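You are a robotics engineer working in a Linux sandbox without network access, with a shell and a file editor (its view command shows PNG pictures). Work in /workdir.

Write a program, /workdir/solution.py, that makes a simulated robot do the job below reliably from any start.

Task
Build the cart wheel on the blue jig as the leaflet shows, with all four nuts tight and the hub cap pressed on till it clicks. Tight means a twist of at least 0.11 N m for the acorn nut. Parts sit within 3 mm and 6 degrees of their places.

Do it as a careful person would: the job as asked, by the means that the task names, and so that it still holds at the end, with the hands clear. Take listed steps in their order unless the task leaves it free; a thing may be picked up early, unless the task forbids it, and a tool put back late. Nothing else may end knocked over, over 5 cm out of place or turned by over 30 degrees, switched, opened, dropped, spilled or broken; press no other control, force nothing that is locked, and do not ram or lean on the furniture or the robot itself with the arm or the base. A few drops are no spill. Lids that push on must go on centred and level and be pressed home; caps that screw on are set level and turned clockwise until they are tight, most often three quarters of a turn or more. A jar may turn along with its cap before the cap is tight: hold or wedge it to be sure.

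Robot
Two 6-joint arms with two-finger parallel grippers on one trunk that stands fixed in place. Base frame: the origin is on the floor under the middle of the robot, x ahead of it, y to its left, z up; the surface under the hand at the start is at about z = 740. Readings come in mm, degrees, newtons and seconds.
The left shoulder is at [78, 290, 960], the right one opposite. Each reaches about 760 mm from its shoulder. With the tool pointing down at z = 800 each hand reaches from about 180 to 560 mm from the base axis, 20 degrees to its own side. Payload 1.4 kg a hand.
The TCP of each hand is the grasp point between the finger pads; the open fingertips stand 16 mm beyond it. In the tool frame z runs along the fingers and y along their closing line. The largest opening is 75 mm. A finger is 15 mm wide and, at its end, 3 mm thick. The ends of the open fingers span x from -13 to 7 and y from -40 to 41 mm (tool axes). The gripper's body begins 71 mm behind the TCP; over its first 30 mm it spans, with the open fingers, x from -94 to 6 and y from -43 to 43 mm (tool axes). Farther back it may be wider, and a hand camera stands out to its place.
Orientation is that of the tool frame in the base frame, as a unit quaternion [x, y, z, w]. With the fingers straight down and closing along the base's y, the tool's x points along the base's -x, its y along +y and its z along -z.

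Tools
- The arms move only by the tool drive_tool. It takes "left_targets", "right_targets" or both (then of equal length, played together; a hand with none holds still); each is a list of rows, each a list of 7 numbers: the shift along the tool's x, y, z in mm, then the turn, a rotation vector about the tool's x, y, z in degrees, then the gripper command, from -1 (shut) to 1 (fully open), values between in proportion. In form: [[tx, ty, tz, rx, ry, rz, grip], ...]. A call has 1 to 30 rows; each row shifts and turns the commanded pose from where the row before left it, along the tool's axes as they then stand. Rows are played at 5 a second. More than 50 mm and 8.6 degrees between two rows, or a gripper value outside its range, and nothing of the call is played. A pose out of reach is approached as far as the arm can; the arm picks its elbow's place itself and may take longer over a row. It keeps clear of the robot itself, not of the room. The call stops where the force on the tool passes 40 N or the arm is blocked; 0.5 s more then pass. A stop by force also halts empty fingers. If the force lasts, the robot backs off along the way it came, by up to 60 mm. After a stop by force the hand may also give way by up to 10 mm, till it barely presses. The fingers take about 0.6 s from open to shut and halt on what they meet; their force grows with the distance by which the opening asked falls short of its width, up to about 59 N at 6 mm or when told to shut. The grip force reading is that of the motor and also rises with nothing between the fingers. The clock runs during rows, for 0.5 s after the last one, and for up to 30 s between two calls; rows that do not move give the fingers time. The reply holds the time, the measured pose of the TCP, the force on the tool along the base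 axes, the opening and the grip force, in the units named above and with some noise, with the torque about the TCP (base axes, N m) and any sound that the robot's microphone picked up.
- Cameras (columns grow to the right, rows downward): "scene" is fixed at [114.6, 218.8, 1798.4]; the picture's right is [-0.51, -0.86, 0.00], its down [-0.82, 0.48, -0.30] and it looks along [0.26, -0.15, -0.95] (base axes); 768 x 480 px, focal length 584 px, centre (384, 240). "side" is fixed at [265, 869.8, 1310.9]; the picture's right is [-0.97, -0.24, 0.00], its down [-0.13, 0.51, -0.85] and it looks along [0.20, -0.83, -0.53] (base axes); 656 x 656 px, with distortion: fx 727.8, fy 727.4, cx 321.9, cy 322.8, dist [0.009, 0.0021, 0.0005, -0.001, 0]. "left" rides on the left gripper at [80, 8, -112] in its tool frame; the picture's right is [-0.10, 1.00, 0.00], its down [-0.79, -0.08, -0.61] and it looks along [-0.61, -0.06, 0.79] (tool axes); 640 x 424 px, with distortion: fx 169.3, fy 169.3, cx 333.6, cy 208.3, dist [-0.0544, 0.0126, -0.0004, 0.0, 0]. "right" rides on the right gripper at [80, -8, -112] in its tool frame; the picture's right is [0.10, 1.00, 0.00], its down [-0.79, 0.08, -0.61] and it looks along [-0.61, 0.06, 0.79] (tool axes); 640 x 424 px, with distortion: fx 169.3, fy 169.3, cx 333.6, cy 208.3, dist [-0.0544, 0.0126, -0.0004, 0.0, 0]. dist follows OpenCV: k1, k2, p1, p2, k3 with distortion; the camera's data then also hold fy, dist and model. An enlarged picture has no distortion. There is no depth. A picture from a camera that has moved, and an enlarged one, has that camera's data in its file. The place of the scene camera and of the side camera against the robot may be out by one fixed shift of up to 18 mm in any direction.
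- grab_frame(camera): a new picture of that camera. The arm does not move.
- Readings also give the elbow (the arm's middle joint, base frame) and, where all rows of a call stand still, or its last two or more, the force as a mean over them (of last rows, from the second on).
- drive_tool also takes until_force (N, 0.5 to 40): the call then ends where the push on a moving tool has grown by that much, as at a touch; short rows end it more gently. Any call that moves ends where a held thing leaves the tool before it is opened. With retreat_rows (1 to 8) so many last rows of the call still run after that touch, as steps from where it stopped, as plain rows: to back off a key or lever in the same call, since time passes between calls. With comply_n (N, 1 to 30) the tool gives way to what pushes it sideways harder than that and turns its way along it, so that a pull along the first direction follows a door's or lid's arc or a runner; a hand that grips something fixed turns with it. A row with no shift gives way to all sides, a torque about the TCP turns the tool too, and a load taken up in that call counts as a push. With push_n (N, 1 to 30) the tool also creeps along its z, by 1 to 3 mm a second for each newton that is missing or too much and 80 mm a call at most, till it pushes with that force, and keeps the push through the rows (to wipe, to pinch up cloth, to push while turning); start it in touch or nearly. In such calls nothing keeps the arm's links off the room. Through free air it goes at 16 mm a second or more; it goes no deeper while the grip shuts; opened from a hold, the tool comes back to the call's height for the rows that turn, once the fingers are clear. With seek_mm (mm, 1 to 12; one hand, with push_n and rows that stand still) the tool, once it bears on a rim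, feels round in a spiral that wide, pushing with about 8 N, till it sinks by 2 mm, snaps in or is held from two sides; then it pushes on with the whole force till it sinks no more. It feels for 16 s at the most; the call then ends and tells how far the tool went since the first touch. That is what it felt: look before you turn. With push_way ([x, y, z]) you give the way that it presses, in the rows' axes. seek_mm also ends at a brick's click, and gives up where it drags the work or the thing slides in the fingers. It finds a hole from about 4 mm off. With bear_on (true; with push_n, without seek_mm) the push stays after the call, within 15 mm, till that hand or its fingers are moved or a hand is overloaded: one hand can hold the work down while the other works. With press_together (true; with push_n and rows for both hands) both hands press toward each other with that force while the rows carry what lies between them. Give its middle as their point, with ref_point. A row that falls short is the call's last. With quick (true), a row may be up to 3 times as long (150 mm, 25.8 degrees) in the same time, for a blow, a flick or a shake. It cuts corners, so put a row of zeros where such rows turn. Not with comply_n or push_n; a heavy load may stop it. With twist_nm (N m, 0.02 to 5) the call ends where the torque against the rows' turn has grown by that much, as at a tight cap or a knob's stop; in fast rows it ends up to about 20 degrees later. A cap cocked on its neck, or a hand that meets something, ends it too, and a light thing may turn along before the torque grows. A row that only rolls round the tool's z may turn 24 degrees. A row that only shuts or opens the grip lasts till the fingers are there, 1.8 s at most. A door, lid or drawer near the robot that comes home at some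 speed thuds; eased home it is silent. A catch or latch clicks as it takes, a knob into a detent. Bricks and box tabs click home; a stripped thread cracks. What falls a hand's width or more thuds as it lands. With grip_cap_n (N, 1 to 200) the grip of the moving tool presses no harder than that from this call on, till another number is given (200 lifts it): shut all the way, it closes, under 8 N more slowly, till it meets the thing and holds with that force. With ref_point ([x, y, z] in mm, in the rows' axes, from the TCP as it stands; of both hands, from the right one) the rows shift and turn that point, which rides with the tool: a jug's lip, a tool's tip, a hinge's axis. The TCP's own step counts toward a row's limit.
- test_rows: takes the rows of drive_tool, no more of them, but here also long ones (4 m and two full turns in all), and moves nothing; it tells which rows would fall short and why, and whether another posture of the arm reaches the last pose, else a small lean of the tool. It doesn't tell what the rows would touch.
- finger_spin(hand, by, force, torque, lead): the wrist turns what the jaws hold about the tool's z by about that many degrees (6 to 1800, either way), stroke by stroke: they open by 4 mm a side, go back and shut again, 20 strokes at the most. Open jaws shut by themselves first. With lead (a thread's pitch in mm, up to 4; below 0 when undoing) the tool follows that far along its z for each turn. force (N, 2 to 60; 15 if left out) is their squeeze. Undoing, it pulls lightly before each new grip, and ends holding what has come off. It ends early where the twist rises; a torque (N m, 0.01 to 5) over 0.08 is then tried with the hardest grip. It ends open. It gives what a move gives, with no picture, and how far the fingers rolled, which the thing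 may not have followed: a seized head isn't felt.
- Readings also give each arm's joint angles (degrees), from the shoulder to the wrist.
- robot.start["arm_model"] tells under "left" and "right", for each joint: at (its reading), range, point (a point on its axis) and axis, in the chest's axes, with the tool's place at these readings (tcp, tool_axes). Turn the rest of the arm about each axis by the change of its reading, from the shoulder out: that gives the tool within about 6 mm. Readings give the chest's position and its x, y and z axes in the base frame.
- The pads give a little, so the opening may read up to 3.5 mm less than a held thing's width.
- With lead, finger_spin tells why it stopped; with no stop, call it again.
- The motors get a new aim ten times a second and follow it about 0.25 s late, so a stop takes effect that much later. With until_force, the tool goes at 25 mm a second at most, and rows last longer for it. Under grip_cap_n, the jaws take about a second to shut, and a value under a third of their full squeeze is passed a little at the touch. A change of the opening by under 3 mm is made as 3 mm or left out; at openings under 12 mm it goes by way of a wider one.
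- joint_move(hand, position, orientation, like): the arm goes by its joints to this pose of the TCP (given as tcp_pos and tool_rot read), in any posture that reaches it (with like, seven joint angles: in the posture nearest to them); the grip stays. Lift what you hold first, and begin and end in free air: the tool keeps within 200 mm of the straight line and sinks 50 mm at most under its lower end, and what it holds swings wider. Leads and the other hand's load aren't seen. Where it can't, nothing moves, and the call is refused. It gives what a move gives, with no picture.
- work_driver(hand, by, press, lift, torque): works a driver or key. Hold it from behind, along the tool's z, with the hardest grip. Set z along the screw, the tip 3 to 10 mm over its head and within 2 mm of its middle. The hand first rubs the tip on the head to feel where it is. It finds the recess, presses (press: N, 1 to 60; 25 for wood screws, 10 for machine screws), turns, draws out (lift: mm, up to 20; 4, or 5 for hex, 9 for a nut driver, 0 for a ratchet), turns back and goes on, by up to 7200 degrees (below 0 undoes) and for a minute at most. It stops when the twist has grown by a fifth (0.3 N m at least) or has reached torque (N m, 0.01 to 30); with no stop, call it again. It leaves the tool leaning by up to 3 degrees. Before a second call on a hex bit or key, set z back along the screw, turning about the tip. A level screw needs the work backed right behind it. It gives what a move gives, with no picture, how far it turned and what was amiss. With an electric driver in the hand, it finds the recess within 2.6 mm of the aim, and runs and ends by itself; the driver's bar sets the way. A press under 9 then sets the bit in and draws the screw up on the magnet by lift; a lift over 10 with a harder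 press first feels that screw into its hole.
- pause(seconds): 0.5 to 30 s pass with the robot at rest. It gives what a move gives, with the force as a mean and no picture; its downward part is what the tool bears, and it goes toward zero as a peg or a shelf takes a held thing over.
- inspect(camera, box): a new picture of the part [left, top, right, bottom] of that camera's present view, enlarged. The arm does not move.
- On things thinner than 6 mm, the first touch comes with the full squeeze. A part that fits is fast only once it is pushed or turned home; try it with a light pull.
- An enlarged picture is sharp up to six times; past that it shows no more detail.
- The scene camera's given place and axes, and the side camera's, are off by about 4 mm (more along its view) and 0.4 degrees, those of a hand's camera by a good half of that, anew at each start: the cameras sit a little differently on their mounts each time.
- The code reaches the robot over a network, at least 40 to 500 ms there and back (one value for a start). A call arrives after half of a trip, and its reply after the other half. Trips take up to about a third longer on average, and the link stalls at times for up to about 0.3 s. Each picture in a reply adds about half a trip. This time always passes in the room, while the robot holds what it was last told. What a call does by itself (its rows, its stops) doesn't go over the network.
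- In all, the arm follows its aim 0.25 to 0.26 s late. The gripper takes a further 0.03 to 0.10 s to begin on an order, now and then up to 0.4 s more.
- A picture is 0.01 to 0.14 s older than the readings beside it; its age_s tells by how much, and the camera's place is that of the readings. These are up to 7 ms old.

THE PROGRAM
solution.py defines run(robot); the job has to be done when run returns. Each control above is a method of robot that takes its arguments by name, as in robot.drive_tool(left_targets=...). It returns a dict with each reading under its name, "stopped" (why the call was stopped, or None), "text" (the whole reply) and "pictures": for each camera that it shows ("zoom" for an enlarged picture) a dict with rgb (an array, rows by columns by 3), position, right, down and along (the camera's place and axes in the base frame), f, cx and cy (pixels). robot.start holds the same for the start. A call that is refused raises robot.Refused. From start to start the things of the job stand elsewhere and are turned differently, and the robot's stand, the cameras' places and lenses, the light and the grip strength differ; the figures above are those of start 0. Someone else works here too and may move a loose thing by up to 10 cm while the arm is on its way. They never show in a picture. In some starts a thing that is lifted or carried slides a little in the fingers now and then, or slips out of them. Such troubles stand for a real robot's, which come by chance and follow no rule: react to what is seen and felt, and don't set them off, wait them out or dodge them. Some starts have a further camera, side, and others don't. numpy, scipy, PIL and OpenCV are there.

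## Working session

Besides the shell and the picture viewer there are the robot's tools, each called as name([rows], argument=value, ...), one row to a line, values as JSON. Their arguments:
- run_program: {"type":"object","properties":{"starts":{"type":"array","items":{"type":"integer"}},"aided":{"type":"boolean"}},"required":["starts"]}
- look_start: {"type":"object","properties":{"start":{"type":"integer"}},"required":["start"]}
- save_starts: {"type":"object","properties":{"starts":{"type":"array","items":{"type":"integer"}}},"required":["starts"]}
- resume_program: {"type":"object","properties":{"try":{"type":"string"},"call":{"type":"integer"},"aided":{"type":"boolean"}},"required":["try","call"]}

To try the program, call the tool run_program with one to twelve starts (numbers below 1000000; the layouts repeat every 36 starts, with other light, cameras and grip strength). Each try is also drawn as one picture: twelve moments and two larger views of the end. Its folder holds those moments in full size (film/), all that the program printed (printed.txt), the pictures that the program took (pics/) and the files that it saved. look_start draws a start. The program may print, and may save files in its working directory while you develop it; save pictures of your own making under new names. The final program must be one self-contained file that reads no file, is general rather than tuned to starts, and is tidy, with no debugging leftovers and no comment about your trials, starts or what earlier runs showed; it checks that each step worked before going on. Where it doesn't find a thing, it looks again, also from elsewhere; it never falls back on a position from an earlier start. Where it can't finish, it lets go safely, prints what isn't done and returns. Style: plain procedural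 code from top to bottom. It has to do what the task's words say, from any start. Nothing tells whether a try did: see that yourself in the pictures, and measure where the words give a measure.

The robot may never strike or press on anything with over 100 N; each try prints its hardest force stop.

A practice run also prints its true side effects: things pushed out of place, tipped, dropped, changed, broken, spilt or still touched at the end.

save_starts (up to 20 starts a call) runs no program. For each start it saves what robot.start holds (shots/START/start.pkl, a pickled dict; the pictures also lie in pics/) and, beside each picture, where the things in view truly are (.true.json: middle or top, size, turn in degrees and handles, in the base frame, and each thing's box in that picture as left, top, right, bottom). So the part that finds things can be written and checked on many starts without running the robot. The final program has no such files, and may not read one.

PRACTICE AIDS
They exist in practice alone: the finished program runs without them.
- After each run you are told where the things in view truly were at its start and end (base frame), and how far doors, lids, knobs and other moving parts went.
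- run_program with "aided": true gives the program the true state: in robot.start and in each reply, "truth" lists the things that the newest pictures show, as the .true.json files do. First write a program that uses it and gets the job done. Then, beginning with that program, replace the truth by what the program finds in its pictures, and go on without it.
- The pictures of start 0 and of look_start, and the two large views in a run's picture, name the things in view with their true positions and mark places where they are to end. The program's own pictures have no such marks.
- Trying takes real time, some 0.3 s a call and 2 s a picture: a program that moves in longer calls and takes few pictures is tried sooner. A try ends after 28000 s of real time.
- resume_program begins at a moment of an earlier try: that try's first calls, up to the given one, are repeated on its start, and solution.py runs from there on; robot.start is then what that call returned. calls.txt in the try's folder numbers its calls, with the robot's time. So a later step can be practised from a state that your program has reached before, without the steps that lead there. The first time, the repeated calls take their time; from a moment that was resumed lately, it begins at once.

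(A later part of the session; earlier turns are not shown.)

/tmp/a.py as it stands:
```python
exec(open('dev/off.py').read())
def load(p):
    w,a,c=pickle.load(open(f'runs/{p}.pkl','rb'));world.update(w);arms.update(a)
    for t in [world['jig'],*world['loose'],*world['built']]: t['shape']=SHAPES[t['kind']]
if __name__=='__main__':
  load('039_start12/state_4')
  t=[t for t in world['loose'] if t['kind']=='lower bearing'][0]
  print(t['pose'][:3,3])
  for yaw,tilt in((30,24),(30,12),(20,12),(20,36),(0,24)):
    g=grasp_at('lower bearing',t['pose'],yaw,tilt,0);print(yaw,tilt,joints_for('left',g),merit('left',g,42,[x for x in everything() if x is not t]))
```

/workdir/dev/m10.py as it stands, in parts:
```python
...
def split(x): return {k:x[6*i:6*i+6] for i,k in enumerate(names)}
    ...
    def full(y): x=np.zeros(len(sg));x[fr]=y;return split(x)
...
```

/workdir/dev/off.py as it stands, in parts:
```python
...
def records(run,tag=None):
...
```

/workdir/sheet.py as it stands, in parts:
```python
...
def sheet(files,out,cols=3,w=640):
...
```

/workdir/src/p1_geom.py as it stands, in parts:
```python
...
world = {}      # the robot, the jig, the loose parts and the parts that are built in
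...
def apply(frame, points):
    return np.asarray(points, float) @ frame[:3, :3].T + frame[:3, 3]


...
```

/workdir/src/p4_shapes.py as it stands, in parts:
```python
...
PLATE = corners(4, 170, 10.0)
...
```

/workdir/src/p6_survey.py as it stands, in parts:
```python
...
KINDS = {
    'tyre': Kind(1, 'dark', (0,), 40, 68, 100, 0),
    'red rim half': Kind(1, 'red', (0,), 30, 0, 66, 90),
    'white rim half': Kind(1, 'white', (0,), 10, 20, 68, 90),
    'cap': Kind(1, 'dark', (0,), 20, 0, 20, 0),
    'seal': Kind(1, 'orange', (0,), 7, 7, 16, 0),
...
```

```bash
cd /workdir && for r in runs/042_start*; do echo == $r; awk '/STEP 10 /{p=1} /STEP 14 /{p=0} p' $r/log.txt | grep -E "grasp washer|landed|closed|in hand|SLIP|TROUBLE" | cut -c1-150; done | head -330
```

```text
== runs/042_start10
[573|932s] grasp washer (np.float64(-3.739029420954921), 'left', np.float64(14.636574464656377), 30, 0)
[575|937s] grasp washer (np.float64(-3.737537905915111), 'left', np.float64(14.636574464656377), 30, 0)
[587|953s]    landed [ 1.85 -0.62 -0.51]
[596|965s]    landed [-0.85  0.15 -0.06]
[597|968s] closed 0.00 [-1.57 -0.56  0.2   0.33 -0.29 -0.54] [-3.4  1.1  2.5]
[602|975s] grasp washer (np.float64(-5.427278985007777), 'left', np.int64(-5), 30, 0)
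[604|981s] grasp washer (np.float64(-5.562048592683333), 'left', np.int64(0), 30, 0)
[617|998s]    landed [0.29 0.23 0.11]
[618|1000s] closed 16.40 [ 0.14 -0.22  0.05  0.17 -0.34 -0.98] [-3.5  0.2  3.4]
[620|1002s] in hand 16.40 0.84 69 [-0.17 -0.06 -0.39 -0.08 -0.43  0.  ] [ 0.2  0.1 -2.2]
[643|1036s] grasp washer (np.float64(-6.275127746345291), 'left', np.float64(14.636574464656377), 42, 0)
[645|1043s] grasp washer (np.float64(-6.29285363618366), 'left', np.float64(14.636574464656377), 42, 0)
[658|1060s]    landed [ 2.31  2.68 -0.35]
[663|1067s]    landed [ 0.02 -0.52 -0.14]
[664|1070s] closed 16.40 [-1.35 -0.38 -0.78  0.88 -0.25  0.63] [-2.9  0.2  3.3]
[666|1072s] in hand 16.40 0.80 66 [-0.58 -0.06 -1.08 -0.21  0.31 -0.  ] [ 1.1  0.9 -3. ]
[685|1097s] grasp washer (np.float64(-8.629227221196468), 'left', np.int64(-10), 42, 0)
[687|1103s] grasp washer (np.float64(-8.944665987066653), 'left', np.int64(0), 42, 0)
[702|1123s]    landed [-0.51  0.11  0.07]
[703|1126s] closed 16.40 [-0.65  0.03  0.1   0.51 -0.48 -0.44] [-4.5  0.8  2.6]
[705|1128s] in hand 16.40 0.71 57 [ 0.65  0.1   0.44 -0.09 -0.28  0.  ] [-0.2  0.7 -2.6]
[728|1161s] grasp washer (np.float64(-6.284031826129714), 'left', np.int64(-15), 48, 0)
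[730|1169s] grasp washer (np.float64(-8.104551775692554), 'left', np.int64(-5), 42, 0)
[739|1181s]    landed [-0.71  0.18 -2.14]
[741|1184s]    landed [ 0.08 -0.07  0.59]
[742|1187s] closed 16.40 [-0.64  0.18  0.35  0.73 -0.38  0.26] [-2.1  0.9  3. ]
[744|1189s] in hand 16.40 0.90 62 [-0.3  -0.02 -0.57  0.1   0.36 -0.  ] [-0.1  0.3 -2.3]
== runs/042_start11
[556|821s] grasp washer (np.float64(-25.871412178156778), 'left', np.float64(-9.271393575654272), 30, 0)
[559|831s] grasp washer (np.float64(-22.53840984696256), 'left', np.float64(-15.809808682554959), 30, 0)
[571|846s]    landed [ 0.55 -0.44 -4.33]
[574|850s]    landed [-1.68 -0.41 -2.6 ]
[576|852s]    landed [-2.18 -0.45 -2.21]
[584|862s]    landed [-2.45 -0.47 -1.77]
[585|865s] closed 0.00 [-2.54  0.23 -1.47  0.26 -0.15 -0.49] [-0.6 -0.4  2. ]
[593|876s] grasp washer (np.float64(-24.968357645119262), 'left', np.int64(-50), 30, 0)
[595|882s] grasp washer (np.float64(-48.87330824176514), 'left', np.int64(-35), 30, 0)
[595|882s] TROUBLE no hand can take the washer
== runs/042_start12
[498|735s] grasp washer (np.float64(-3.4046844794009634), 'left', np.float64(4.829054031839064), 30, 0)
[500|740s] grasp washer (np.float64(-3.348071726203102), 'left', np.float64(2.4826208944314487), 30, 0)
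[509|750s]    landed [ 1.02 -0.23  0.22]
[510|752s] closed 17.70 [ 1.06 -0.17  0.53 -0.16 -0.1   0.01] [-3.2 -0.3  2.3]
[512|754s] in hand 17.70 0.92 69 [ 0.65  0.06 -0.24  0.05 -0.18 -0.  ] [-0.5  0.1 -2. ]
[532|782s] grasp washer (np.float64(-4.959005580392165), 'left', np.float64(2.4826208944314487), 42, 0)
[534|788s] grasp washer (np.float64(-4.965972046912032), 'left', np.float64(2.4826208944314487), 42, 0)
[541|796s]    landed [ 1.37 -0.26  0.28]
[542|799s] closed 0.00 [ 1.2  -0.2   0.41  0.05 -0.26  0.23] [-2.   0.8  1.9]
[547|806s] grasp washer (np.float64(-5.110034322797295), 'left', np.float64(2.4826208944314487), 42, 0)
[549|810s] grasp washer (np.float64(-5.110030715503198), 'left', np.float64(2.4826208944314487), 42, 0)
[556|819s]    landed [ 0.48 -0.41  0.15]
[557|821s] closed 17.70 [ 0.36 -0.43  0.08  0.19  0.05 -0.27] [-2.   0.9  3.5]
[559|823s] in hand 17.70 0.86 67 [-0.28  0.02  0.03  0.07 -0.92  0.  ] [-0.1  0.  -3. ]
[579|847s] grasp washer (np.float64(-5.1198897966437205), 'left', np.int64(5), 18, 0)
[581|853s] grasp washer (np.float64(-5.323908922509798), 'left', np.int64(0), 18, 0)
[588|861s]    landed [ 0.08 -0.32 -0.31]
[589|864s] closed 0.00 [-0.02 -0.35 -0.07 -0.01 -0.13 -0.57] [-2.9 -0.1  1.4]
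[594|870s] grasp washer (np.float64(-5.113958085933135), 'left', np.int64(5), 18, 0)
[596|876s] grasp washer (np.float64(-5.15791631092379), 'left', np.int64(0), 18, 0)
[607|888s]    landed [ 0.64 -0.25  0.48]
[608|891s] closed 17.80 [ 0.63 -0.37  0.47 -0.33 -0.13  0.52] [-3.1 -0.2  4.7]
[610|893s] in hand 17.80 0.97 77 [ 0.24 -0.03 -0.19  0.02 -0.25 -0.  ] [-0.5  1.4 -3.5]
[626|915s] grasp washer (np.float64(-3.6491762096709803), 'left', np.float64(2.4826208944314487), 30, 0)
[628|921s] grasp washer (np.float64(-3.6376077534925395), 'left', np.float64(2.4826208944314487), 30, 0)
[639|935s]    landed [ 0.87 -0.06  0.5 ]
[640|937s] closed 16.30 [ 0.86 -0.03  0.54 -0.23 -0.34  0.21] [-2.9  0.2  3.2]
[642|940s] in hand 16.30 0.86 69 [0.35 0.01 0.74 0.11 0.34 0.  ] [-0.8  0.1 -2.7]
== runs/042_start13
[502|733s] grasp washer (np.float64(-3.7194202904621947), 'left', np.float64(8.437426610056974), 30, 0)
[504|737s] grasp washer (np.float64(-3.720604560980511), 'left', np.float64(8.437426610056974), 30, 0)
[514|749s]    landed [ 1.13  0.56 -0.7 ]
[515|751s] closed 15.80 [ 0.09  0.64 -0.98  0.33  0.12  0.44] [-2.7  0.4  3.4]
[517|753s] in hand 15.80 0.83 72 [-0.83 -0.05 -1.26  0.12 -0.8   0.  ] [ 0.3  0.9 -2. ]
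[519|759s] SLIP [629.95 191.24 814.73]
[524|766s] grasp washer (np.float64(-5.409264283491778), 'left', np.int64(-10), 30, 0)
[526|771s] grasp washer (np.float64(-5.676499908343571), 'left', np.int64(0), 30, 0)
[534|780s]    landed [ 0.38 -0.08  0.19]
[535|782s] closed 16.20 [ 0.07 -1.3   0.14  0.05 -0.51 -1.08] [-3.8  0.6  4.4]
[537|784s] in hand 16.20 0.88 64 [ 1.93  0.11  0.   -0.09 -0.16  0.  ] [-0.4 -0.2 -1.8]
[556|807s] grasp washer (np.float64(-29.24816447081451), 'left', np.float64(8.437426610056974), 42, 0)
[561|817s] grasp washer (np.float64(-7.836164242669014), 'left', np.int64(-15), 42, 0)
[563|823s] grasp washer (np.float64(-9.653000006242323), 'left', np.int64(-5), 42, 0)
[574|836s]    landed [0.05 0.16 0.12]
[575|838s] closed 16.60 [-0.21  0.28  0.05 -0.65 -0.2   0.41] [-5.7  1.9  3. ]
[577|840s] in hand 16.60 0.92 63 [-0.1   0.12 -0.32  0.04  0.03  0.  ] [-0.1  0.8 -3. ]
[596|861s] grasp washer (np.float64(-31.082747043157973), 'left', np.float64(8.437426610056974), 42, 0)
[601|871s] grasp washer (np.float64(-31.98148472876732), 'left', np.float64(8.437426610056974), 42, 0)
[606|880s] grasp washer (np.float64(-31.341444390911096), 'left', np.float64(8.437426610056974), 42, 0)
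[611|889s] grasp washer (np.float64(-31.776146283747785), 'left', np.float64(8.437426610056974), 42, 0)
[613|894s] grasp washer (np.float64(-25.42673961476043), 'left', np.float64(4.437426610056974), 42, 0)
[621|904s] grasp washer (np.float64(-31.395063254401208), 'left', np.float64(8.437426610056974), 42, 0)
[626|912s] grasp washer (np.float64(-31.284816579532627), 'left', np.float64(8.437426610056974), 42, 0)
[628|917s] grasp washer (np.float64(-25.241624487477406), 'left', np.float64(4.437426610056974), 42, 0)
[636|928s] grasp washer (np.float64(-31.472363482958187), 'left', np.float64(8.437426610056974), 42, 0)
[638|932s] grasp washer (np.float64(-25.066686990473706), 'left', np.float64(4.437426610056974), 42, 0)
[643|939s] TROUBLE the washer does not get onto its seat
== runs/042_start14
[525|675s] grasp washer (np.float64(-3.538295143577509), 'left', np.float64(-14.648372274097511), 30, 0)
[527|679s] grasp washer (np.float64(-3.4351429741387487), 'left', np.float64(-11.257146721490983), 30, 0)
[539|692s]    landed [-0.35  0.23  0.4 ]
[540|694s] closed 17.50 [-0.68  0.45  0.27 -0.35 -0.5  -0.5 ] [-6.3 -0.1  2.5]
[542|696s] in hand 17.50 0.91 73 [ 0.58 -0.19 -0.6   0.08 -0.11 -0.  ] [-1.1 -0.2 -2.2]
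[573|730s] grasp washer (np.float64(-5.314421244732991), 'left', np.float64(-11.257146721490983), 30, 0)
[575|736s] grasp washer (np.float64(-5.099862769786332), 'left', np.float64(-11.257146721490983), 30, 0)
[581|743s]    landed [-0.3   0.    0.21]
[582|745s] closed 17.50 [-1.78  0.07  0.14  0.12 -0.23 -0.08] [-7.1 -0.7  3.8]
[584|747s] in hand 17.50 0.87 73 [ 0.21 -0.11 -0.18  0.09  0.1  -0.  ] [-0.2 -0.8 -2.8]
[603|768s] grasp washer (np.float64(-6.220161899145534), 'left', np.float64(-11.257146721490983), 42, 0)
[605|774s] grasp washer (np.float64(-6.1957461337153745), 'left', np.float64(-11.257146721490983), 42, 0)
[617|786s]    landed [-1.47 -0.12  0.26]
[618|788s] closed 17.70 [-1.68  0.16  0.37  0.08 -0.68  0.85] [-4.8 -0.1  3. ]
[620|790s] in hand 17.70 0.89 66 [ 0.43 -0.08 -0.18  0.15  0.43 -0.  ] [-0.5 -1.3 -2.7]
[641|814s] grasp washer (np.float64(-6.018638922323456), 'left', np.int64(5), 42, 0)
[643|820s] grasp washer (np.float64(-6.030789517896846), 'left', np.int64(0), 42, 0)
[654|832s]    landed [-0.22  0.37 -0.3 ]
[655|834s] closed 16.30 [-0.77  0.26 -0.37 -0.68  0.19 -0.91] [-2.9 -0.4  4. ]
[657|836s] in hand 16.30 0.79 70 [-2.41 -0.21  0.4   0.04  0.29  0.  ] [-0.6  0.3 -2.4]
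== runs/042_start15
[493|598s] grasp washer (np.float64(-4.173631460894189), 'left', np.float64(-0.5736916468694773), 36, 0)
[496|608s] grasp washer (np.float64(-4.173159450335839), 'left', np.float64(-0.5736916468694773), 36, 0)
[511|622s]    landed [-0.98  0.27 -0.28]
[512|624s] closed 0.00 [-1.62  0.36  0.22  0.69 -0.29 -0.59] [-6.3  1.5  2.1]
[517|630s] grasp washer (np.float64(-6.364097812003397), 'left', np.int64(-55), 30, 0)
[519|636s] grasp washer (np.float64(-16.753447738124564), 'left', np.int64(-40), 36, 0)
[529|646s]    landed [ 0.4   0.03 -0.16]
[530|648s] closed 16.50 [-0.39 -0.14 -0.16  0.23 -0.14 -0.39] [-3.2  0.6  4.9]
[532|649s] in hand 16.50 0.95 66 [-0.4   0.38  0.2  -0.12 -0.11  0.  ] [ 0.  -0.1 -1.9]
[555|672s] grasp washer (np.float64(-5.810808897395956), 'left', np.float64(-0.5736916468694773), 42, 0)
[557|677s] grasp washer (np.float64(-5.842415677627779), 'left', np.float64(-0.5736916468694773), 42, 0)
[566|685s]    landed [-0.78 -0.16 -0.03]
[567|687s] closed 0.00 [-4.38  0.25  0.33 -0.11  0.23 -0.09] [-3.8  0.8  2.1]
[572|694s] grasp washer (np.float64(-7.9070853648569965), 'left', np.int64(-5), 42, 0)
[574|698s] grasp washer (np.float64(-8.046356971412004), 'left', np.int64(0), 42, 0)
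[580|704s] grasp washer (np.float64(-5.728192139981987), 'left', np.float64(-0.5736916468694773), 42, 0)
[582|708s] grasp washer (np.float64(-5.732364254703698), 'left', np.float64(-0.5736916468694773), 42, 0)
[595|720s]    landed [ 0.87 -0.15 -0.12]
[596|722s] closed 17.80 [ 0.56 -0.16 -0.09  0.21 -0.53 -0.1 ] [-5.1 -0.1  2.5]
[598|724s] in hand 17.80 0.90 62 [ 0.14  0.01 -0.19  0.03  0.18 -0.  ] [-0.5  0.  -2.9]
[621|746s] grasp washer (np.float64(-7.725689300701102), 'left', np.int64(-10), 42, 0)
[623|750s] grasp washer (np.float64(-7.978962395232378), 'left', np.int64(0), 42, 0)
[634|760s]    landed [-0.3  -0.01  0.07]
[635|762s] closed 16.50 [-0.56 -0.    0.01 -0.61 -0.25  0.53] [-5.  1.  2.]
[637|764s] in hand 16.40 0.92 60 [-0.1   0.09 -0.16 -0.07  0.35  0.  ] [ 0.2  1.5 -2.9]
[661|786s] grasp washer (np.float64(-5.6370128596210565), 'left', np.int64(0), 30, 0)
[666|796s] grasp washer (np.float64(-5.637935282306207), 'left', np.int64(-5), 30, 0)
[668|800s] grasp washer (np.float64(-5.723084216053936), 'left', np.int64(0), 30, 0)
[679|810s]    landed [-0.37  0.1  -2.5 ]
[681|812s]    landed [-0.57  0.1  -2.39]
[683|814s]    landed [-0.59  0.11 -2.45]
[685|816s]    landed [-0.76  0.14 -2.44]
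[686|818s] closed 0.00 [-1.9   0.3  -2.33  0.57 -0.41 -0.33] [-5.4  0.5  1.7]
[691|824s] grasp washer (np.float64(-5.6354467749763355), 'left', np.int64(-5), 30, 0)
[693|828s] grasp washer (np.float64(-5.729468912663047), 'left', np.int64(0), 30, 0)
[705|839s]    landed [-0.33  0.74 -1.17]
[708|842s]    landed [-0.54 -0.61 -1.26]
[711|846s]    landed [-0.6  -0.53 -1.39]
[717|852s]    landed [ 0.57  0.48 -0.62]
[718|854s] closed 16.10 [-0.16  0.54 -0.33 -0.2  -0.74 -0.19] [-6.4  0.3  2.5]
[720|855s] in hand 16.10 0.90 67 [ 0.79 -0.   -0.17  0.05 -0.47 -0.  ] [-1.  -0.8 -2.6]
== runs/042_start16
[502|617s] grasp washer (np.float64(-30.602057423626746), 'left', np.float64(-11.381313746108376), 42, 0)
[505|626s] grasp washer (np.float64(-102.96284896290034), 'left', np.float64(-3.6901499076492428), 36, 0)
[505|626s] TROUBLE no hand can take the washer
== runs/042_start17
[494|596s] grasp washer (np.float64(-3.2366727699821425), 'left', np.float64(-3.8337526425522412), 24, 0)
[497|604s] grasp washer (np.float64(-3.4120423916202496), 'left', np.float64(-3.0109929449793356), 24, 0)
[503|610s]    landed [ 1.23 -0.51 -0.22]
[504|612s] closed 17.60 [ 0.91 -0.74 -0.07 -0.08 -0.15  0.18] [-1.8  2.6  3.8]
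[506|614s] in hand 17.60 0.93 72 [-0.88  0.02  0.48 -0.    0.01  0.  ] [ 1.   0.5 -2.5]
[528|636s] grasp washer (np.float64(-4.751459392026685), 'left', np.float64(-4.091469551819145), 24, 0)
[530|642s] grasp washer (np.float64(-4.629970903867634), 'left', np.float64(-3.201089122193224), 24, 0)
[537|648s]    landed [-1.37 -0.05  0.44]
[538|650s] closed 0.00 [-1.72 -0.01  0.45 -0.26 -0.26 -0.18] [-0.9  0.   3.1]
[543|656s] grasp washer (np.float64(-6.741962797558231), 'left', np.int64(-10), 24, 0)
[545|660s] grasp washer (np.float64(-6.809797455062256), 'left', np.int64(0), 24, 0)
[552|667s]    landed [0.8  0.21 0.55]
[553|669s] closed 16.40 [ 0.74  0.09  0.56  0.02 -0.57  0.89] [-1.5 -0.7  4.9]
[555|671s] in hand 16.40 0.90 67 [ 0.01  0.02  0.03  0.02  0.29 -0.  ] [-0.5  0.3 -2.3]
[577|693s] grasp washer (np.float64(-3.1843122526146113), 'left', np.float64(-3.201089122193224), 18, 0)
[579|698s] grasp washer (np.float64(-3.169086838303758), 'left', np.float64(-3.201089122193224), 18, 0)
[588|706s]    landed [-1.44  0.28 -0.95]
[597|715s]    landed [-1.11  0.15  0.18]
[598|717s] closed 0.00 [-1.36  0.05  0.29 -0.    0.13 -0.84] [-1.3  0.5  2.3]
[603|724s] grasp washer (np.float64(-5.255588447319951), 'left', np.int64(-5), 18, 0)
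[605|728s] grasp washer (np.float64(-5.330716774953266), 'left', np.int64(0), 18, 0)
[615|737s]    landed [-0.32  0.21  0.31]
[616|739s] closed 16.40 [-0.5   0.08  0.34  0.12 -0.21  0.03] [-3.6  1.   4.2]
[618|741s] in hand 16.40 0.89 76 [-2.52 -0.18  0.23 -0.01  0.06 -0.  ] [-0.6  1.1 -2.6]
[639|762s] grasp washer (np.float64(-2.480400680166249), 'left', np.float64(-3.201089122193224), 18, 0)
[641|767s] grasp washer (np.float64(-2.481882423544539), 'left', np.float64(-3.201089122193224), 18, 0)
[652|778s]    landed [ 0.97  0.17 -0.03]
[653|780s] closed 17.60 [ 0.82 -0.21  0.3   0.76  0.16 -0.19] [-2.4 -0.1  4.8]
[655|782s] in hand 17.60 0.97 74 [-0.18  0.    0.15  0.05 -0.1   0.  ] [ 0.8 -0.3 -1.8]
== runs/042_start2
[519|795s] grasp washer (np.float64(-4.009224788636569), 'left', np.float64(18.19671713980489), 30, 0)
[521|800s] grasp washer (np.float64(-4.00636859423328), 'left', np.float64(18.19671713980489), 30, 0)
[529|810s]    landed [ 0.09 -0.51  0.22]
[530|812s] closed 17.70 [ 0.11 -0.83  0.56 -0.24 -0.21 -0.22] [-6.8  1.6  2.4]
[532|814s] in hand 17.70 0.90 73 [ 0.07 -0.01 -0.25  0.07 -0.08 -0.  ] [-0.2  0.7 -2.4]
[556|849s] grasp washer (np.float64(-7.446472565930764), 'left', np.int64(-30), 42, 0)
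[558|855s] grasp washer (np.float64(-16.044840963497965), 'left', np.int64(-15), 36, 0)
[571|871s]    landed [-0.17  0.7  -1.5 ]
[574|875s]    landed [0.74 0.01 0.91]
[575|878s] closed 16.30 [ 0.11 -0.07  0.6  -0.24 -0.33  0.22] [-4.6  1.5  2. ]
[577|880s] in hand 16.30 0.85 60 [ 1.1  -0.31  0.68  0.17  0.24  0.  ] [-1.6 -0.3 -3.2]
[598|906s] grasp washer (np.float64(-32.790776565744), 'left', np.float64(6.196717139804889), 42, 0)
[639|988s] grasp washer (np.float64(-10.837432770894827), 'left', np.int64(-50), 48, 0)
[641|995s] grasp washer (np.float64(-26.12344992706626), 'left', np.int64(-60), 48, 0)
[654|1012s]    landed [ 1.23 -1.48 -1.77]
[659|1018s]    landed [-0.78  0.08  0.1 ]
[660|1021s] closed 16.10 [-0.54  0.85  0.65 -1.73  0.28 -0.48] [-1.3  0.6  2.2]
[662|1023s] in hand 16.10 0.60 66 [-2.89  4.83  0.9  -0.02 -0.1  -0.  ] [-1.  -0.4 -2.7]
[818|1340s] TROUBLE no washer was found
== runs/042_start4
[577|768s] grasp washer (np.float64(-3.896164266505428), 'left', np.float64(19.075700031689706), 30, 0)
[579|772s] grasp washer (np.float64(-3.7019777819547426), 'left', np.float64(18.290021797947077), 24, 0)
[586|779s]    landed [ 0.26 -0.11 -0.14]
[587|781s] closed 17.40 [ 0.25 -0.18 -0.01  0.13 -0.71 -0.07] [-5.1  0.7  2.8]
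[589|783s] in hand 17.20 0.93 70 [ 0.45  0.27 -0.47  0.09 -0.21 -0.  ] [ 0.6 -0.3 -2.5]
[594|795s] SLIP [528.25  16.74 795.53]
[629|852s] grasp washer (np.float64(-3.909056932718527), 'left', np.float64(19.360411172925836), 24, 0)
[631|856s] grasp washer (np.float64(-3.8247607069601766), 'left', np.float64(18.54265387276675), 24, 0)
[643|869s]    landed [-1.2   1.61 -0.65]
[644|871s] closed 0.00 [-2.51  1.2  -1.29  0.12 -0.14  0.16] [-4.8  0.9  2.4]
[649|878s] grasp washer (np.float64(-5.4228680795345525), 'left', np.int64(-10), 24, 0)
[651|882s] grasp washer (np.float64(-5.554092628853092), 'left', np.int64(0), 24, 0)
[659|890s]    landed [-0.97  2.27 -2.7 ]
[663|895s]    landed [-1.96 -0.52 -2.78]
[668|900s]    landed [-0.66  0.41 -2.12]
[670|902s]    landed [-0.57  0.37 -2.2 ]
[671|904s] closed 0.00 [-1.48  1.4   0.23  0.32 -0.28 -1.04] [-2.5  1.6  3.1]
[676|911s] grasp washer (np.float64(-5.396559524322445), 'left', np.int64(-15), 24, 0)
[678|915s] grasp washer (np.float64(-9.290485860250516), 'left', np.int64(-10), 24, 0)
[688|926s]    landed [-0.39  0.17 -0.84]
[695|933s]    landed [ 0.03 -0.03 -0.79]
[696|935s] closed 16.10 [ 0.01 -0.04 -0.79 -0.37 -0.22  0.9 ] [-3.8  0.3  4.1]
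[698|937s] in hand 16.10 0.94 68 [ 0.43 -0.09 -0.21  0.07  0.08  0.  ] [ 0.2 -0.1 -3. ]
[724|965s] grasp washer (np.float64(-6.647500067494432), 'left', np.int64(-10), 24, 0)
[766|1039s] grasp washer (np.float64(-5.560915084171455), 'left', np.float64(18.54265387276675), 30, 0)
[768|1045s] grasp washer (np.float64(-5.580505164679023), 'left', np.float64(18.54265387276675), 30, 0)
[782|1060s]    landed [-1.63 -0.24  0.09]
[791|1070s]    landed [-0.47  0.42  0.36]
[792|1072s] closed 0.00 [-3.52  0.11 -0.98 -0.48  0.11 -1.48] [0.  0.  0.2]
[834|1140s] grasp washer (np.float64(-24.371373987257183), 'left', np.int64(-75), 42, 0)
[836|1147s] grasp washer (np.float64(-51.364057118333974), 'left', np.int64(-85), 48, 0)
[836|1147s] TROUBLE no hand can take the washer
== runs/042_start5
[543|754s] grasp washer (np.float64(-3.5060004009892847), 'left', np.float64(4.763624760014267), 30, 0)
[545|759s] grasp washer (np.float64(-3.50149933411005), 'left', np.float64(4.763624760014267), 30, 0)
[558|774s]    landed [ 0.51 -0.44  0.02]
[559|776s] closed 17.60 [ 0.44 -0.44  0.04  0.4  -1.   -1.11] [-4.4  0.6  3.3]
[561|778s] in hand 17.60 0.93 71 [ 0.45 -0.03 -0.43  0.02 -0.    0.  ] [ 0.8 -0.6 -2.6]
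[588|810s] grasp washer (np.float64(-5.569341431348112), 'left', np.float64(4.763624760014267), 30, 0)
[590|816s] grasp washer (np.float64(-5.593088141084397), 'left', np.float64(4.763624760014267), 30, 0)
[604|832s]    landed [ 2.48 -0.8   0.19]
[613|843s]    landed [0.52 0.31 0.1 ]
[614|845s] closed 17.60 [ 0.24  0.35  0.02  0.33 -1.11 -0.28] [-9.8  1.3  2.1]
[616|847s] in hand 17.60 0.93 71 [ 0.57 -0.03 -0.54  0.04 -0.14  0.  ] [-0.6 -0.9 -3. ]
[632|866s] grasp washer (np.float64(-8.522223710114408), 'left', np.int64(-15), 42, 0)
[634|872s] grasp washer (np.float64(-8.894948319610766), 'left', np.int64(0), 42, 0)
[648|888s]    landed [ 0.64  1.22 -0.24]
[649|890s] closed 16.30 [ 0.5   1.21 -0.    0.35 -0.62  1.92] [-4.6  1.6  2.5]
[651|892s] in hand 16.30 0.79 86 [-6.12  0.17 -5.69  0.59 22.33 -0.11] [ 1.3 -0.1 -2. ]
[687|932s] grasp washer (np.float64(-6.4545069015362255), 'left', np.int64(-35), 42, 0)
[689|938s] grasp washer (np.float64(-13.093151899494249), 'left', np.int64(-20), 36, 0)
[706|958s]    landed [ 0.1   0.51 -0.17]
[707|960s] closed 16.30 [-0.47  0.65  1.34  0.21  0.21 -0.46] [-2.3  0.9  2.1]
[709|962s] in hand 16.30 0.86 66 [-0.22 -0.   -0.4   0.02 -0.08  0.  ] [ 0.4 -0.1 -2.3]
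== runs/042_start9
[500|764s] grasp washer (np.float64(-3.9952163003713617), 'left', np.float64(18.66205180236227), 30, 0)
[502|769s] grasp washer (np.float64(-3.9816397774561456), 'left', np.float64(18.0778827895424), 30, 0)
[509|777s]    landed [-0.2  -0.1   0.44]
[510|780s] closed 17.80 [-0.35 -0.37  0.43  0.09 -0.14 -0.05] [-2.8  1.7  2.4]
[512|782s] in hand 17.80 0.92 73 [ 0.44  0.16 -0.37  0.1  -0.22  0.  ] [ 0.2 -0.2 -2.6]
[532|809s] grasp washer (np.float64(-6.879056124294548), 'left', np.float64(17.751551113581087), 30, 0)
[534|816s] grasp washer (np.float64(-6.750439861657822), 'left', np.float64(16.876172439174496), 30, 0)
[541|824s]    landed [ 0.65 -0.08  0.63]
[542|827s] closed 17.80 [ 0.17  0.2   0.62 -0.28 -0.27  0.15] [-4.5  1.9  3.4]
[544|829s] in hand 17.80 0.90 69 [ 0.1   0.04 -0.35  0.07  0.02 -0.  ] [-0.6 -0.1 -2.8]
[564|853s] grasp washer (np.float64(-13.698557355237588), 'left', np.float64(12.876172439174496), 30, 0)
[566|859s] grasp washer (np.float64(-13.914569437474274), 'left', np.float64(8.876172439174496), 30, 0)
[576|871s]    landed [ 0.21 -0.19  0.42]
[577|873s] closed 16.50 [-0.13 -0.08  0.15 -0.15 -0.01 -0.69] [-2.3  0.4  3.3]
[579|875s] in hand 16.50 0.93 71 [ 0.13 -0.02 -0.03  0.13 -0.09 -0.  ] [-0.5  0.9 -2.5]
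[603|904s] grasp washer (np.float64(-24.516582357107506), 'left', np.float64(12.876172439174496), 36, 0)
[608|915s] grasp washer (np.float64(-27.61680435288023), 'left', np.float64(8.876172439174496), 36, 0)
[613|925s] grasp washer (np.float64(-27.159943870010988), 'left', np.float64(16.876172439174496), 42, 0)
[618|934s] grasp washer (np.float64(-27.036995905219882), 'left', np.float64(16.876172439174496), 42, 0)
[623|943s] grasp washer (np.float64(-27.297430366425708), 'left', np.float64(16.876172439174496), 42, 0)
[628|952s] grasp washer (np.float64(-22.96037254339695), 'left', np.float64(12.876172439174496), 36, 0)
[633|961s] grasp washer (np.float64(-27.478592755506757), 'left', np.float64(12.876172439174496), 36, 0)
[638|971s] TROUBLE the washer does not get onto its seat
```

```bash
cd /workdir && cat > /tmp/d.py <<'E'
import sys;sys.argv=['x'];exec(open('/tmp/a.py').read().split("if __name__")[0])
import matplotlib
E
python -c "import matplotlib" ; cat > /tmp/d.py <<'E'
import sys;sys.argv=['x'];exec(open('/tmp/a.py').read().split("if __name__")[0])
ims=[]
for s in (2,4,5,9,10,11,12,13,14,15,16,17):
    load(f'042_start{s}/state_0')
    im=np.full((330,660,3),255,'u1')
    P=lambda p:(int(330-p[1]/2),int(330-(p[0]-200)/2))
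    cv2.circle(im,P(world['jig']['pose'][:2,3]),50,(255,0,0),1)
    cv2.polylines(im,[np.array([P(p) for p in apply(world['jig']['pose'],PLATE)])],True,(255,0,0))
    for t in world['loose']:
        cv2.circle(im,P(t['pose'][:2,3]),int(KINDS[t['kind']].outer/2)+1,(0,0,255) if t['kind']=='washer' else (0,0,0),-1 if t['kind']=='washer' and t['pose'][2,3]>750 else 1)
    cv2.putText(im,str(s),(5,20),0,.7,(0,0,0));ims.append(im)
    print(s,world['jig']['pose'][:2,3].round(),[tuple(int(x) for x in t['pose'][:3,3]) for t in world['loose'] if t['kind']=='washer'])
sheet(ims,'v/a.png',3,520)
E
python /tmp/d.py
```

```text
2 [518.  31.] [(607, 190, 757), (636, 145, 740), (646, 71, 757), (652, 114, 740)]
4 [506.  40.] [(604, 216, 740), (577, 256, 757), (605, 178, 757), (617, 139, 757)]
5 [503.  31.] [(622, 248, 757), (626, 207, 757), (644, 162, 740), (646, 120, 740)]
9 [514.  36.] [(587, 208, 757), (615, 130, 757), (601, 169, 757), (627, 89, 757)]
10 [516.  34.] [(639, 263, 757), (649, 223, 757), (668, 178, 740), (684, 142, 740)]
11 [507.  16.] [(625, 205, 757), (621, 164, 757), (634, 116, 740), (613, 79, 757)]
12 [513.  30.] [(571, 291, 757), (578, 208, 757), (575, 250, 757), (581, 330, 740)]
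13 [508.  22.] [(644, 148, 740), (622, 193, 757), (641, 69, 757), (653, 113, 740)]
14 [518.  44.] [(608, 230, 757), (619, 270, 757), (629, 311, 757), (651, 348, 740)]
15 [517.  19.] [(627, 226, 757), (641, 182, 740), (645, 269, 740), (626, 143, 757)]
16 [504.  36.] [(672, 67, 757), (688, 190, 757), (678, 108, 757), (684, 149, 757)]
17 [509.  47.] [(575, 259, 757), (573, 217, 757), (579, 300, 757), (570, 175, 757)]Traceback (most recent call last):
  File "<string>", line 1, in <module>
    import matplotlib
ModuleNotFoundError: No module named 'matplotlib'
```

View /workdir/v/a.png

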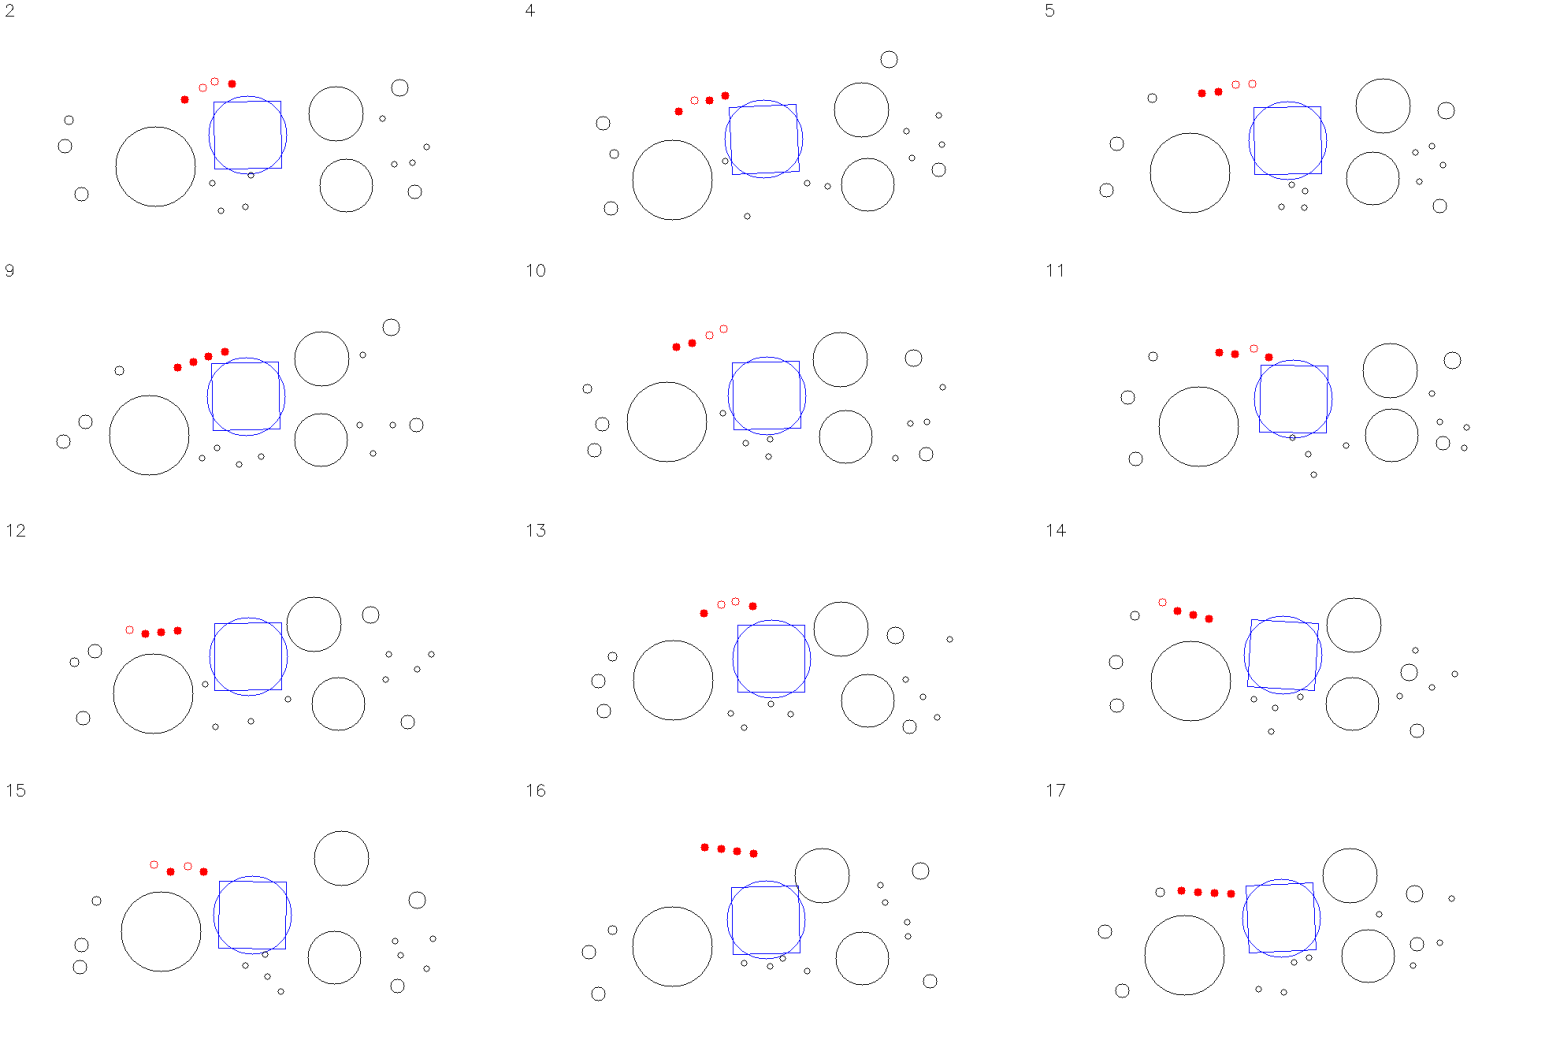

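```bash
cd /workdir && cat > /tmp/d.py <<'E'
import sys;sys.argv=['x'];exec(open('/tmp/a.py').read().split("if __name__")[0])
for s in (2,4,5,10,13,15,16):
    c0=pickle.load(open(f'runs/042_start{s}/state_0.pkl','rb'))[2]
    print('==',s)
    for r in records(f'042_start{s}','fit'):
        if r['call']<=c0 and r['things'][0]['kind']=='washer' and r['things'][0]['match']>.5:
            t=r['things'][0];p=r['pre'][1]['pose']
            print(r['call'],r['id'],p[:3,3].round(),t['pose'][:3,3].round(1),round(t['match'],2),t['count'],round(norm(t['pose'][:3,3]-(r['views'][0]['pose']@r['views'][0]['mount'])[:3,3])))
E
python /tmp/d.py; grep -h -A1 "grasp washer" runs/042_start{10,13,15,16}/log.txt | grep find_again | cut -c1-120 | head -50
```

```text
== 2
52 32 [607. 191. 757.] [607.9 190.2 756.8] 0.9 32 422
52 33 [623. 188. 740.] [622.7 187.2 740.5] 0.81 30 444
53 36 [621. 151. 757.] [621.  150.9 756.6] 0.78 30 437
53 37 [637. 146. 740.] [636.8 145.8 740. ] 0.87 28 461
92 136 [647.  72. 759.] [646.8  71.7 758.6] 0.86 30 448
92 137 [665.  73. 742.] [665.1  71.8 741.9] 0.71 28 473
93 140 [635. 111. 758.] [634.7 111.  757.5] 0.72 29 443
93 141 [652. 115. 741.] [652.1 114.  740.9] 0.75 28 467
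== 4
53 36 [590. 217. 759.] [590.  217.1 758.4] 0.75 32 416
53 37 [605. 216. 742.] [604.5 216.3 741.7] 0.83 30 438
54 40 [577. 257. 758.] [577.1 256.2 757.4] 0.78 32 408
54 41 [591. 258. 741.] [591.2 257.3 740.9] 0.77 30 430
55 44 [605. 178. 757.] [605.1 178.1 756.6] 0.83 32 431
55 45 [621. 175. 740.] [620.2 174.2 739.9] 0.79 30 454
56 48 [618. 139. 758.] [617.6 139.1 757.6] 0.78 30 446
56 49 [634. 134. 741.] [633.4 133.2 741.2] 0.71 28 470
== 5
52 32 [622. 249. 758.] [622.6 248.5 757.9] 0.79 30 431
52 33 [639. 250. 741.] [638.3 249.1 741.5] 0.79 30 454
53 36 [626. 208. 758.] [626.1 207.3 757.8] 0.76 29 435
53 37 [642. 206. 741.] [642.2 205.5 741.3] 0.76 29 458
54 40 [629. 166. 759.] [629.  166.4 758.5] 0.69 30 442
54 41 [645. 163. 741.] [645.  162.1 742.1] 0.7 27 465
55 44 [630. 127. 761.] [630.1 126.  760.8] 0.76 29 449
55 45 [646. 120. 744.] [646.4 120.2 744.8] 0.77 28 473
== 10
52 32 [639. 263. 758.] [639.2 263.3 757.3] 0.9 30 448
52 33 [657. 265. 741.] [656.3 264.3 740.7] 0.79 28 472
53 36 [650. 224. 758.] [649.6 223.7 758.6] 0.8 30 454
53 37 [668. 223. 742.] [667.4 222.6 741.8] 0.77 28 479
100 145 [655. 190. 758.] [655.8 190.  756.9] 0.7 30 417
100 146 [669. 178. 741.] [668.8 178.6 740.9] 0.73 30 441
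105 149 [670. 144. 758.] [671.  144.6 756.7] 0.88 34 378
105 150 [685. 142. 741.] [684.8 142.7 741.1] 0.9 32 399
== 13
50 25 [527. 438. 746.] [526.2 438.1 745.4] 0.53 30 431
53 36 [627. 154. 758.] [627.5 153.2 757.2] 0.81 30 445
53 37 [645. 149. 741.] [644.3 148.8 740.5] 0.82 26 469
54 40 [623. 194. 757.] [622.8 193.9 756.2] 0.78 30 436
54 41 [640. 192. 740.] [639.1 191.5 739.5] 0.7 30 460
91 135 [641.  70. 758.] [641.2  69.8 757.5] 0.8 30 448
91 136 [660.  70. 741.] [659.6  69.8 740.8] 0.71 28 472
92 139 [636. 110. 758.] [635.5 110.8 757.3] 0.79 29 446
92 140 [654. 113. 741.] [653.6 113.1 740.7] 0.82 28 471
== 15
50 24 [557. 418. 764.] [556.6 417.8 764.3] 0.51 30 425
50 25 [569. 426. 747.] [569.3 426.4 747.1] 0.58 28 448
53 36 [627. 227. 759.] [627.4 226.6 758.8] 0.9 30 438
53 37 [644. 226. 742.] [643.6 225.7 742.4] 0.83 30 461
54 40 [625. 186. 761.] [625.1 185.2 760.3] 0.79 30 438
54 41 [641. 182. 744.] [641.2 182.  744.1] 0.93 30 461
55 44 [629. 269. 759.] [629.  268.1 758. ] 0.86 30 440
55 45 [646. 270. 742.] [645.5 269.7 741.5] 0.89 28 463
56 48 [627. 144. 758.] [626.6 143.7 758.1] 0.8 30 448
56 49 [643. 138. 741.] [643.1 138.8 741.3] 0.73 28 472
== 16
99 131 [672.  67. 758.] [672.2  67.1 757.1] 0.79 34 387
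99 132 [687.  60. 741.] [687.7  60.1 740.9] 0.56 32 410
100 135 [688. 190. 758.] [688.1 190.4 758. ] 0.94 34 381
100 136 [704. 191. 741.] [703.7 190.9 741.1] 0.71 32 404
101 139 [679. 108. 758.] [678.5 108.2 757.1] 0.82 34 381
101 140 [694. 104. 741.] [692.8 103.9 740.8] 0.78 32 403
102 143 [685. 149. 756.] [684.6 149.3 756. ] 0.87 34 381
102 144 [700. 147. 739.] [699.7 147.3 739.1] 0.69 32 404
[575|937s] find_again washer 0.87 70 [ 1.66 -0.62 -3.64  0.11  0.11  0.  ]
[577|940s] find_again washer 0.92 78 [ 0.58 -0.7  -0.54  0.28  0.05 -0.  ]
[604|981s] find_again washer 0.95 71 [-0.51 -1.66 -2.78  0.2   0.17 -0.  ]
[607|985s] find_again washer 0.88 77 [ 0.69 -0.6   0.42  0.34  0.21  0.  ]
[645|1043s] find_again washer 0.91 68 [ 3.18 -1.27 -4.56  0.29  0.29  0.  ]
[648|1047s] find_again washer 0.87 72 [0.02 0.03 0.08 0.38 0.36 0.  ]
[687|1103s] find_again washer 0.77 73 [ 1.9   2.65 11.8  -0.1  -0.4  -0.  ]
[691|1109s] find_again washer 0.92 72 [-1.43 -0.44  4.19  0.2  -0.45 -0.  ]
[730|1169s] find_again washer 0.93 70 [-6.11 -1.01 12.99  0.33 -0.15 -0.  ]
[733|1174s] find_again washer 0.94 70 [ 0.78 -0.62  1.51  0.26 -0.14 -0.  ]
[504|737s] find_again washer 0.87 71 [ 2.81 -1.73 -2.3   0.13  0.12 -0.  ]
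[506|740s] find_again washer 0.88 78 [ 1.12 -0.25 -0.55  0.17  0.25  0.  ]
[526|771s] find_again washer 0.89 72 [-2.86 -1.59 -3.67  0.12 -0.12 -0.  ]
[529|774s] find_again washer 0.86 80 [ 0.66 -0.9   2.3   0.09  0.06  0.  ]
[558|813s] find_again failed 0.00
[563|823s] find_again washer 0.88 80 [-10.07   0.33  14.03   0.08  -0.26  -0.  ]
[567|828s] find_again washer 0.89 74 [-0.7   0.    1.59  0.27 -0.01  0.  ]
[598|867s] find_again failed 0.25
[603|876s] find_again failed 0.24
[608|885s] find_again failed 0.36
[613|894s] find_again washer 0.88 7 [ 7.98  0.28 -8.72 -0.01  0.01 -0.  ]
[618|900s] find_again failed 0.00
[623|909s] find_again failed 0.43
[628|917s] find_again washer 1.00 10 [ 8.36 -1.73 -8.04 -0.03  0.02 -0.  ]
[633|924s] find_again failed 0.00
[638|932s] find_again washer 1.00 8 [ 7.85 -0.34 -8.38 -0.01  0.01  0.  ]
[640|935s] find_again failed 0.00
[496|608s] find_again washer 0.89 70 [ 5.26 -2.03 -2.81 -0.01 -0.47 -0.  ]
[499|611s] find_again washer 0.80 78 [-0.75  0.05  1.06  0.17 -0.12 -0.  ]
[519|636s] find_again washer 0.97 71 [-3.63 -2.22 -1.67 -0.06 -0.06  0.  ]
[521|638s] find_again washer 0.81 76 [ 0.71 -0.92  0.34  0.04  0.06  0.  ]
[557|677s] find_again washer 0.78 70 [ 3.4   7.76 -1.91  0.13  0.15 -0.  ]
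[560|680s] find_again washer 0.92 72 [ 1.4   0.12  0.63  0.26 -0.06 -0.  ]
[574|698s] find_again washer 0.51 69 [ 9.65 -1.26 -5.08  0.02  0.17 -0.  ]
[577|701s] find_again failed 0.35
[582|708s] find_again washer 0.94 70 [ 1.74  2.3  -1.4   0.28 -0.04 -0.  ]
[585|711s] find_again washer 0.93 72 [ 0.52 -0.25  0.87  0.31 -0.05 -0.  ]
[623|750s] find_again washer 0.89 77 [-7.55 17.78 15.41  0.12 -0.45  0.  ]
[626|753s] find_again washer 0.92 72 [-0.34 -0.43  1.13  0.14 -0.    0.  ]
[663|792s] find_again failed 0.14
[668|800s] find_again washer 0.87 71 [ 0.11 -0.58 -1.7   0.1  -0.16 -0.  ]
[670|802s] find_again washer 0.94 80 [-0.47 -0.63 -0.3   0.15  0.14  0.  ]
[693|828s] find_again washer 0.91 73 [ 0.83  0.46 -1.81  0.09 -0.22 -0.  ]
[695|830s] find_again washer 0.87 80 [-0.41 -0.27  0.08  0.1   0.13 -0.  ]
[505|626s] find_again washer 0.93 72 [ 7.71 -4.76 -2.21 -0.   -0.19  0.  ]
```

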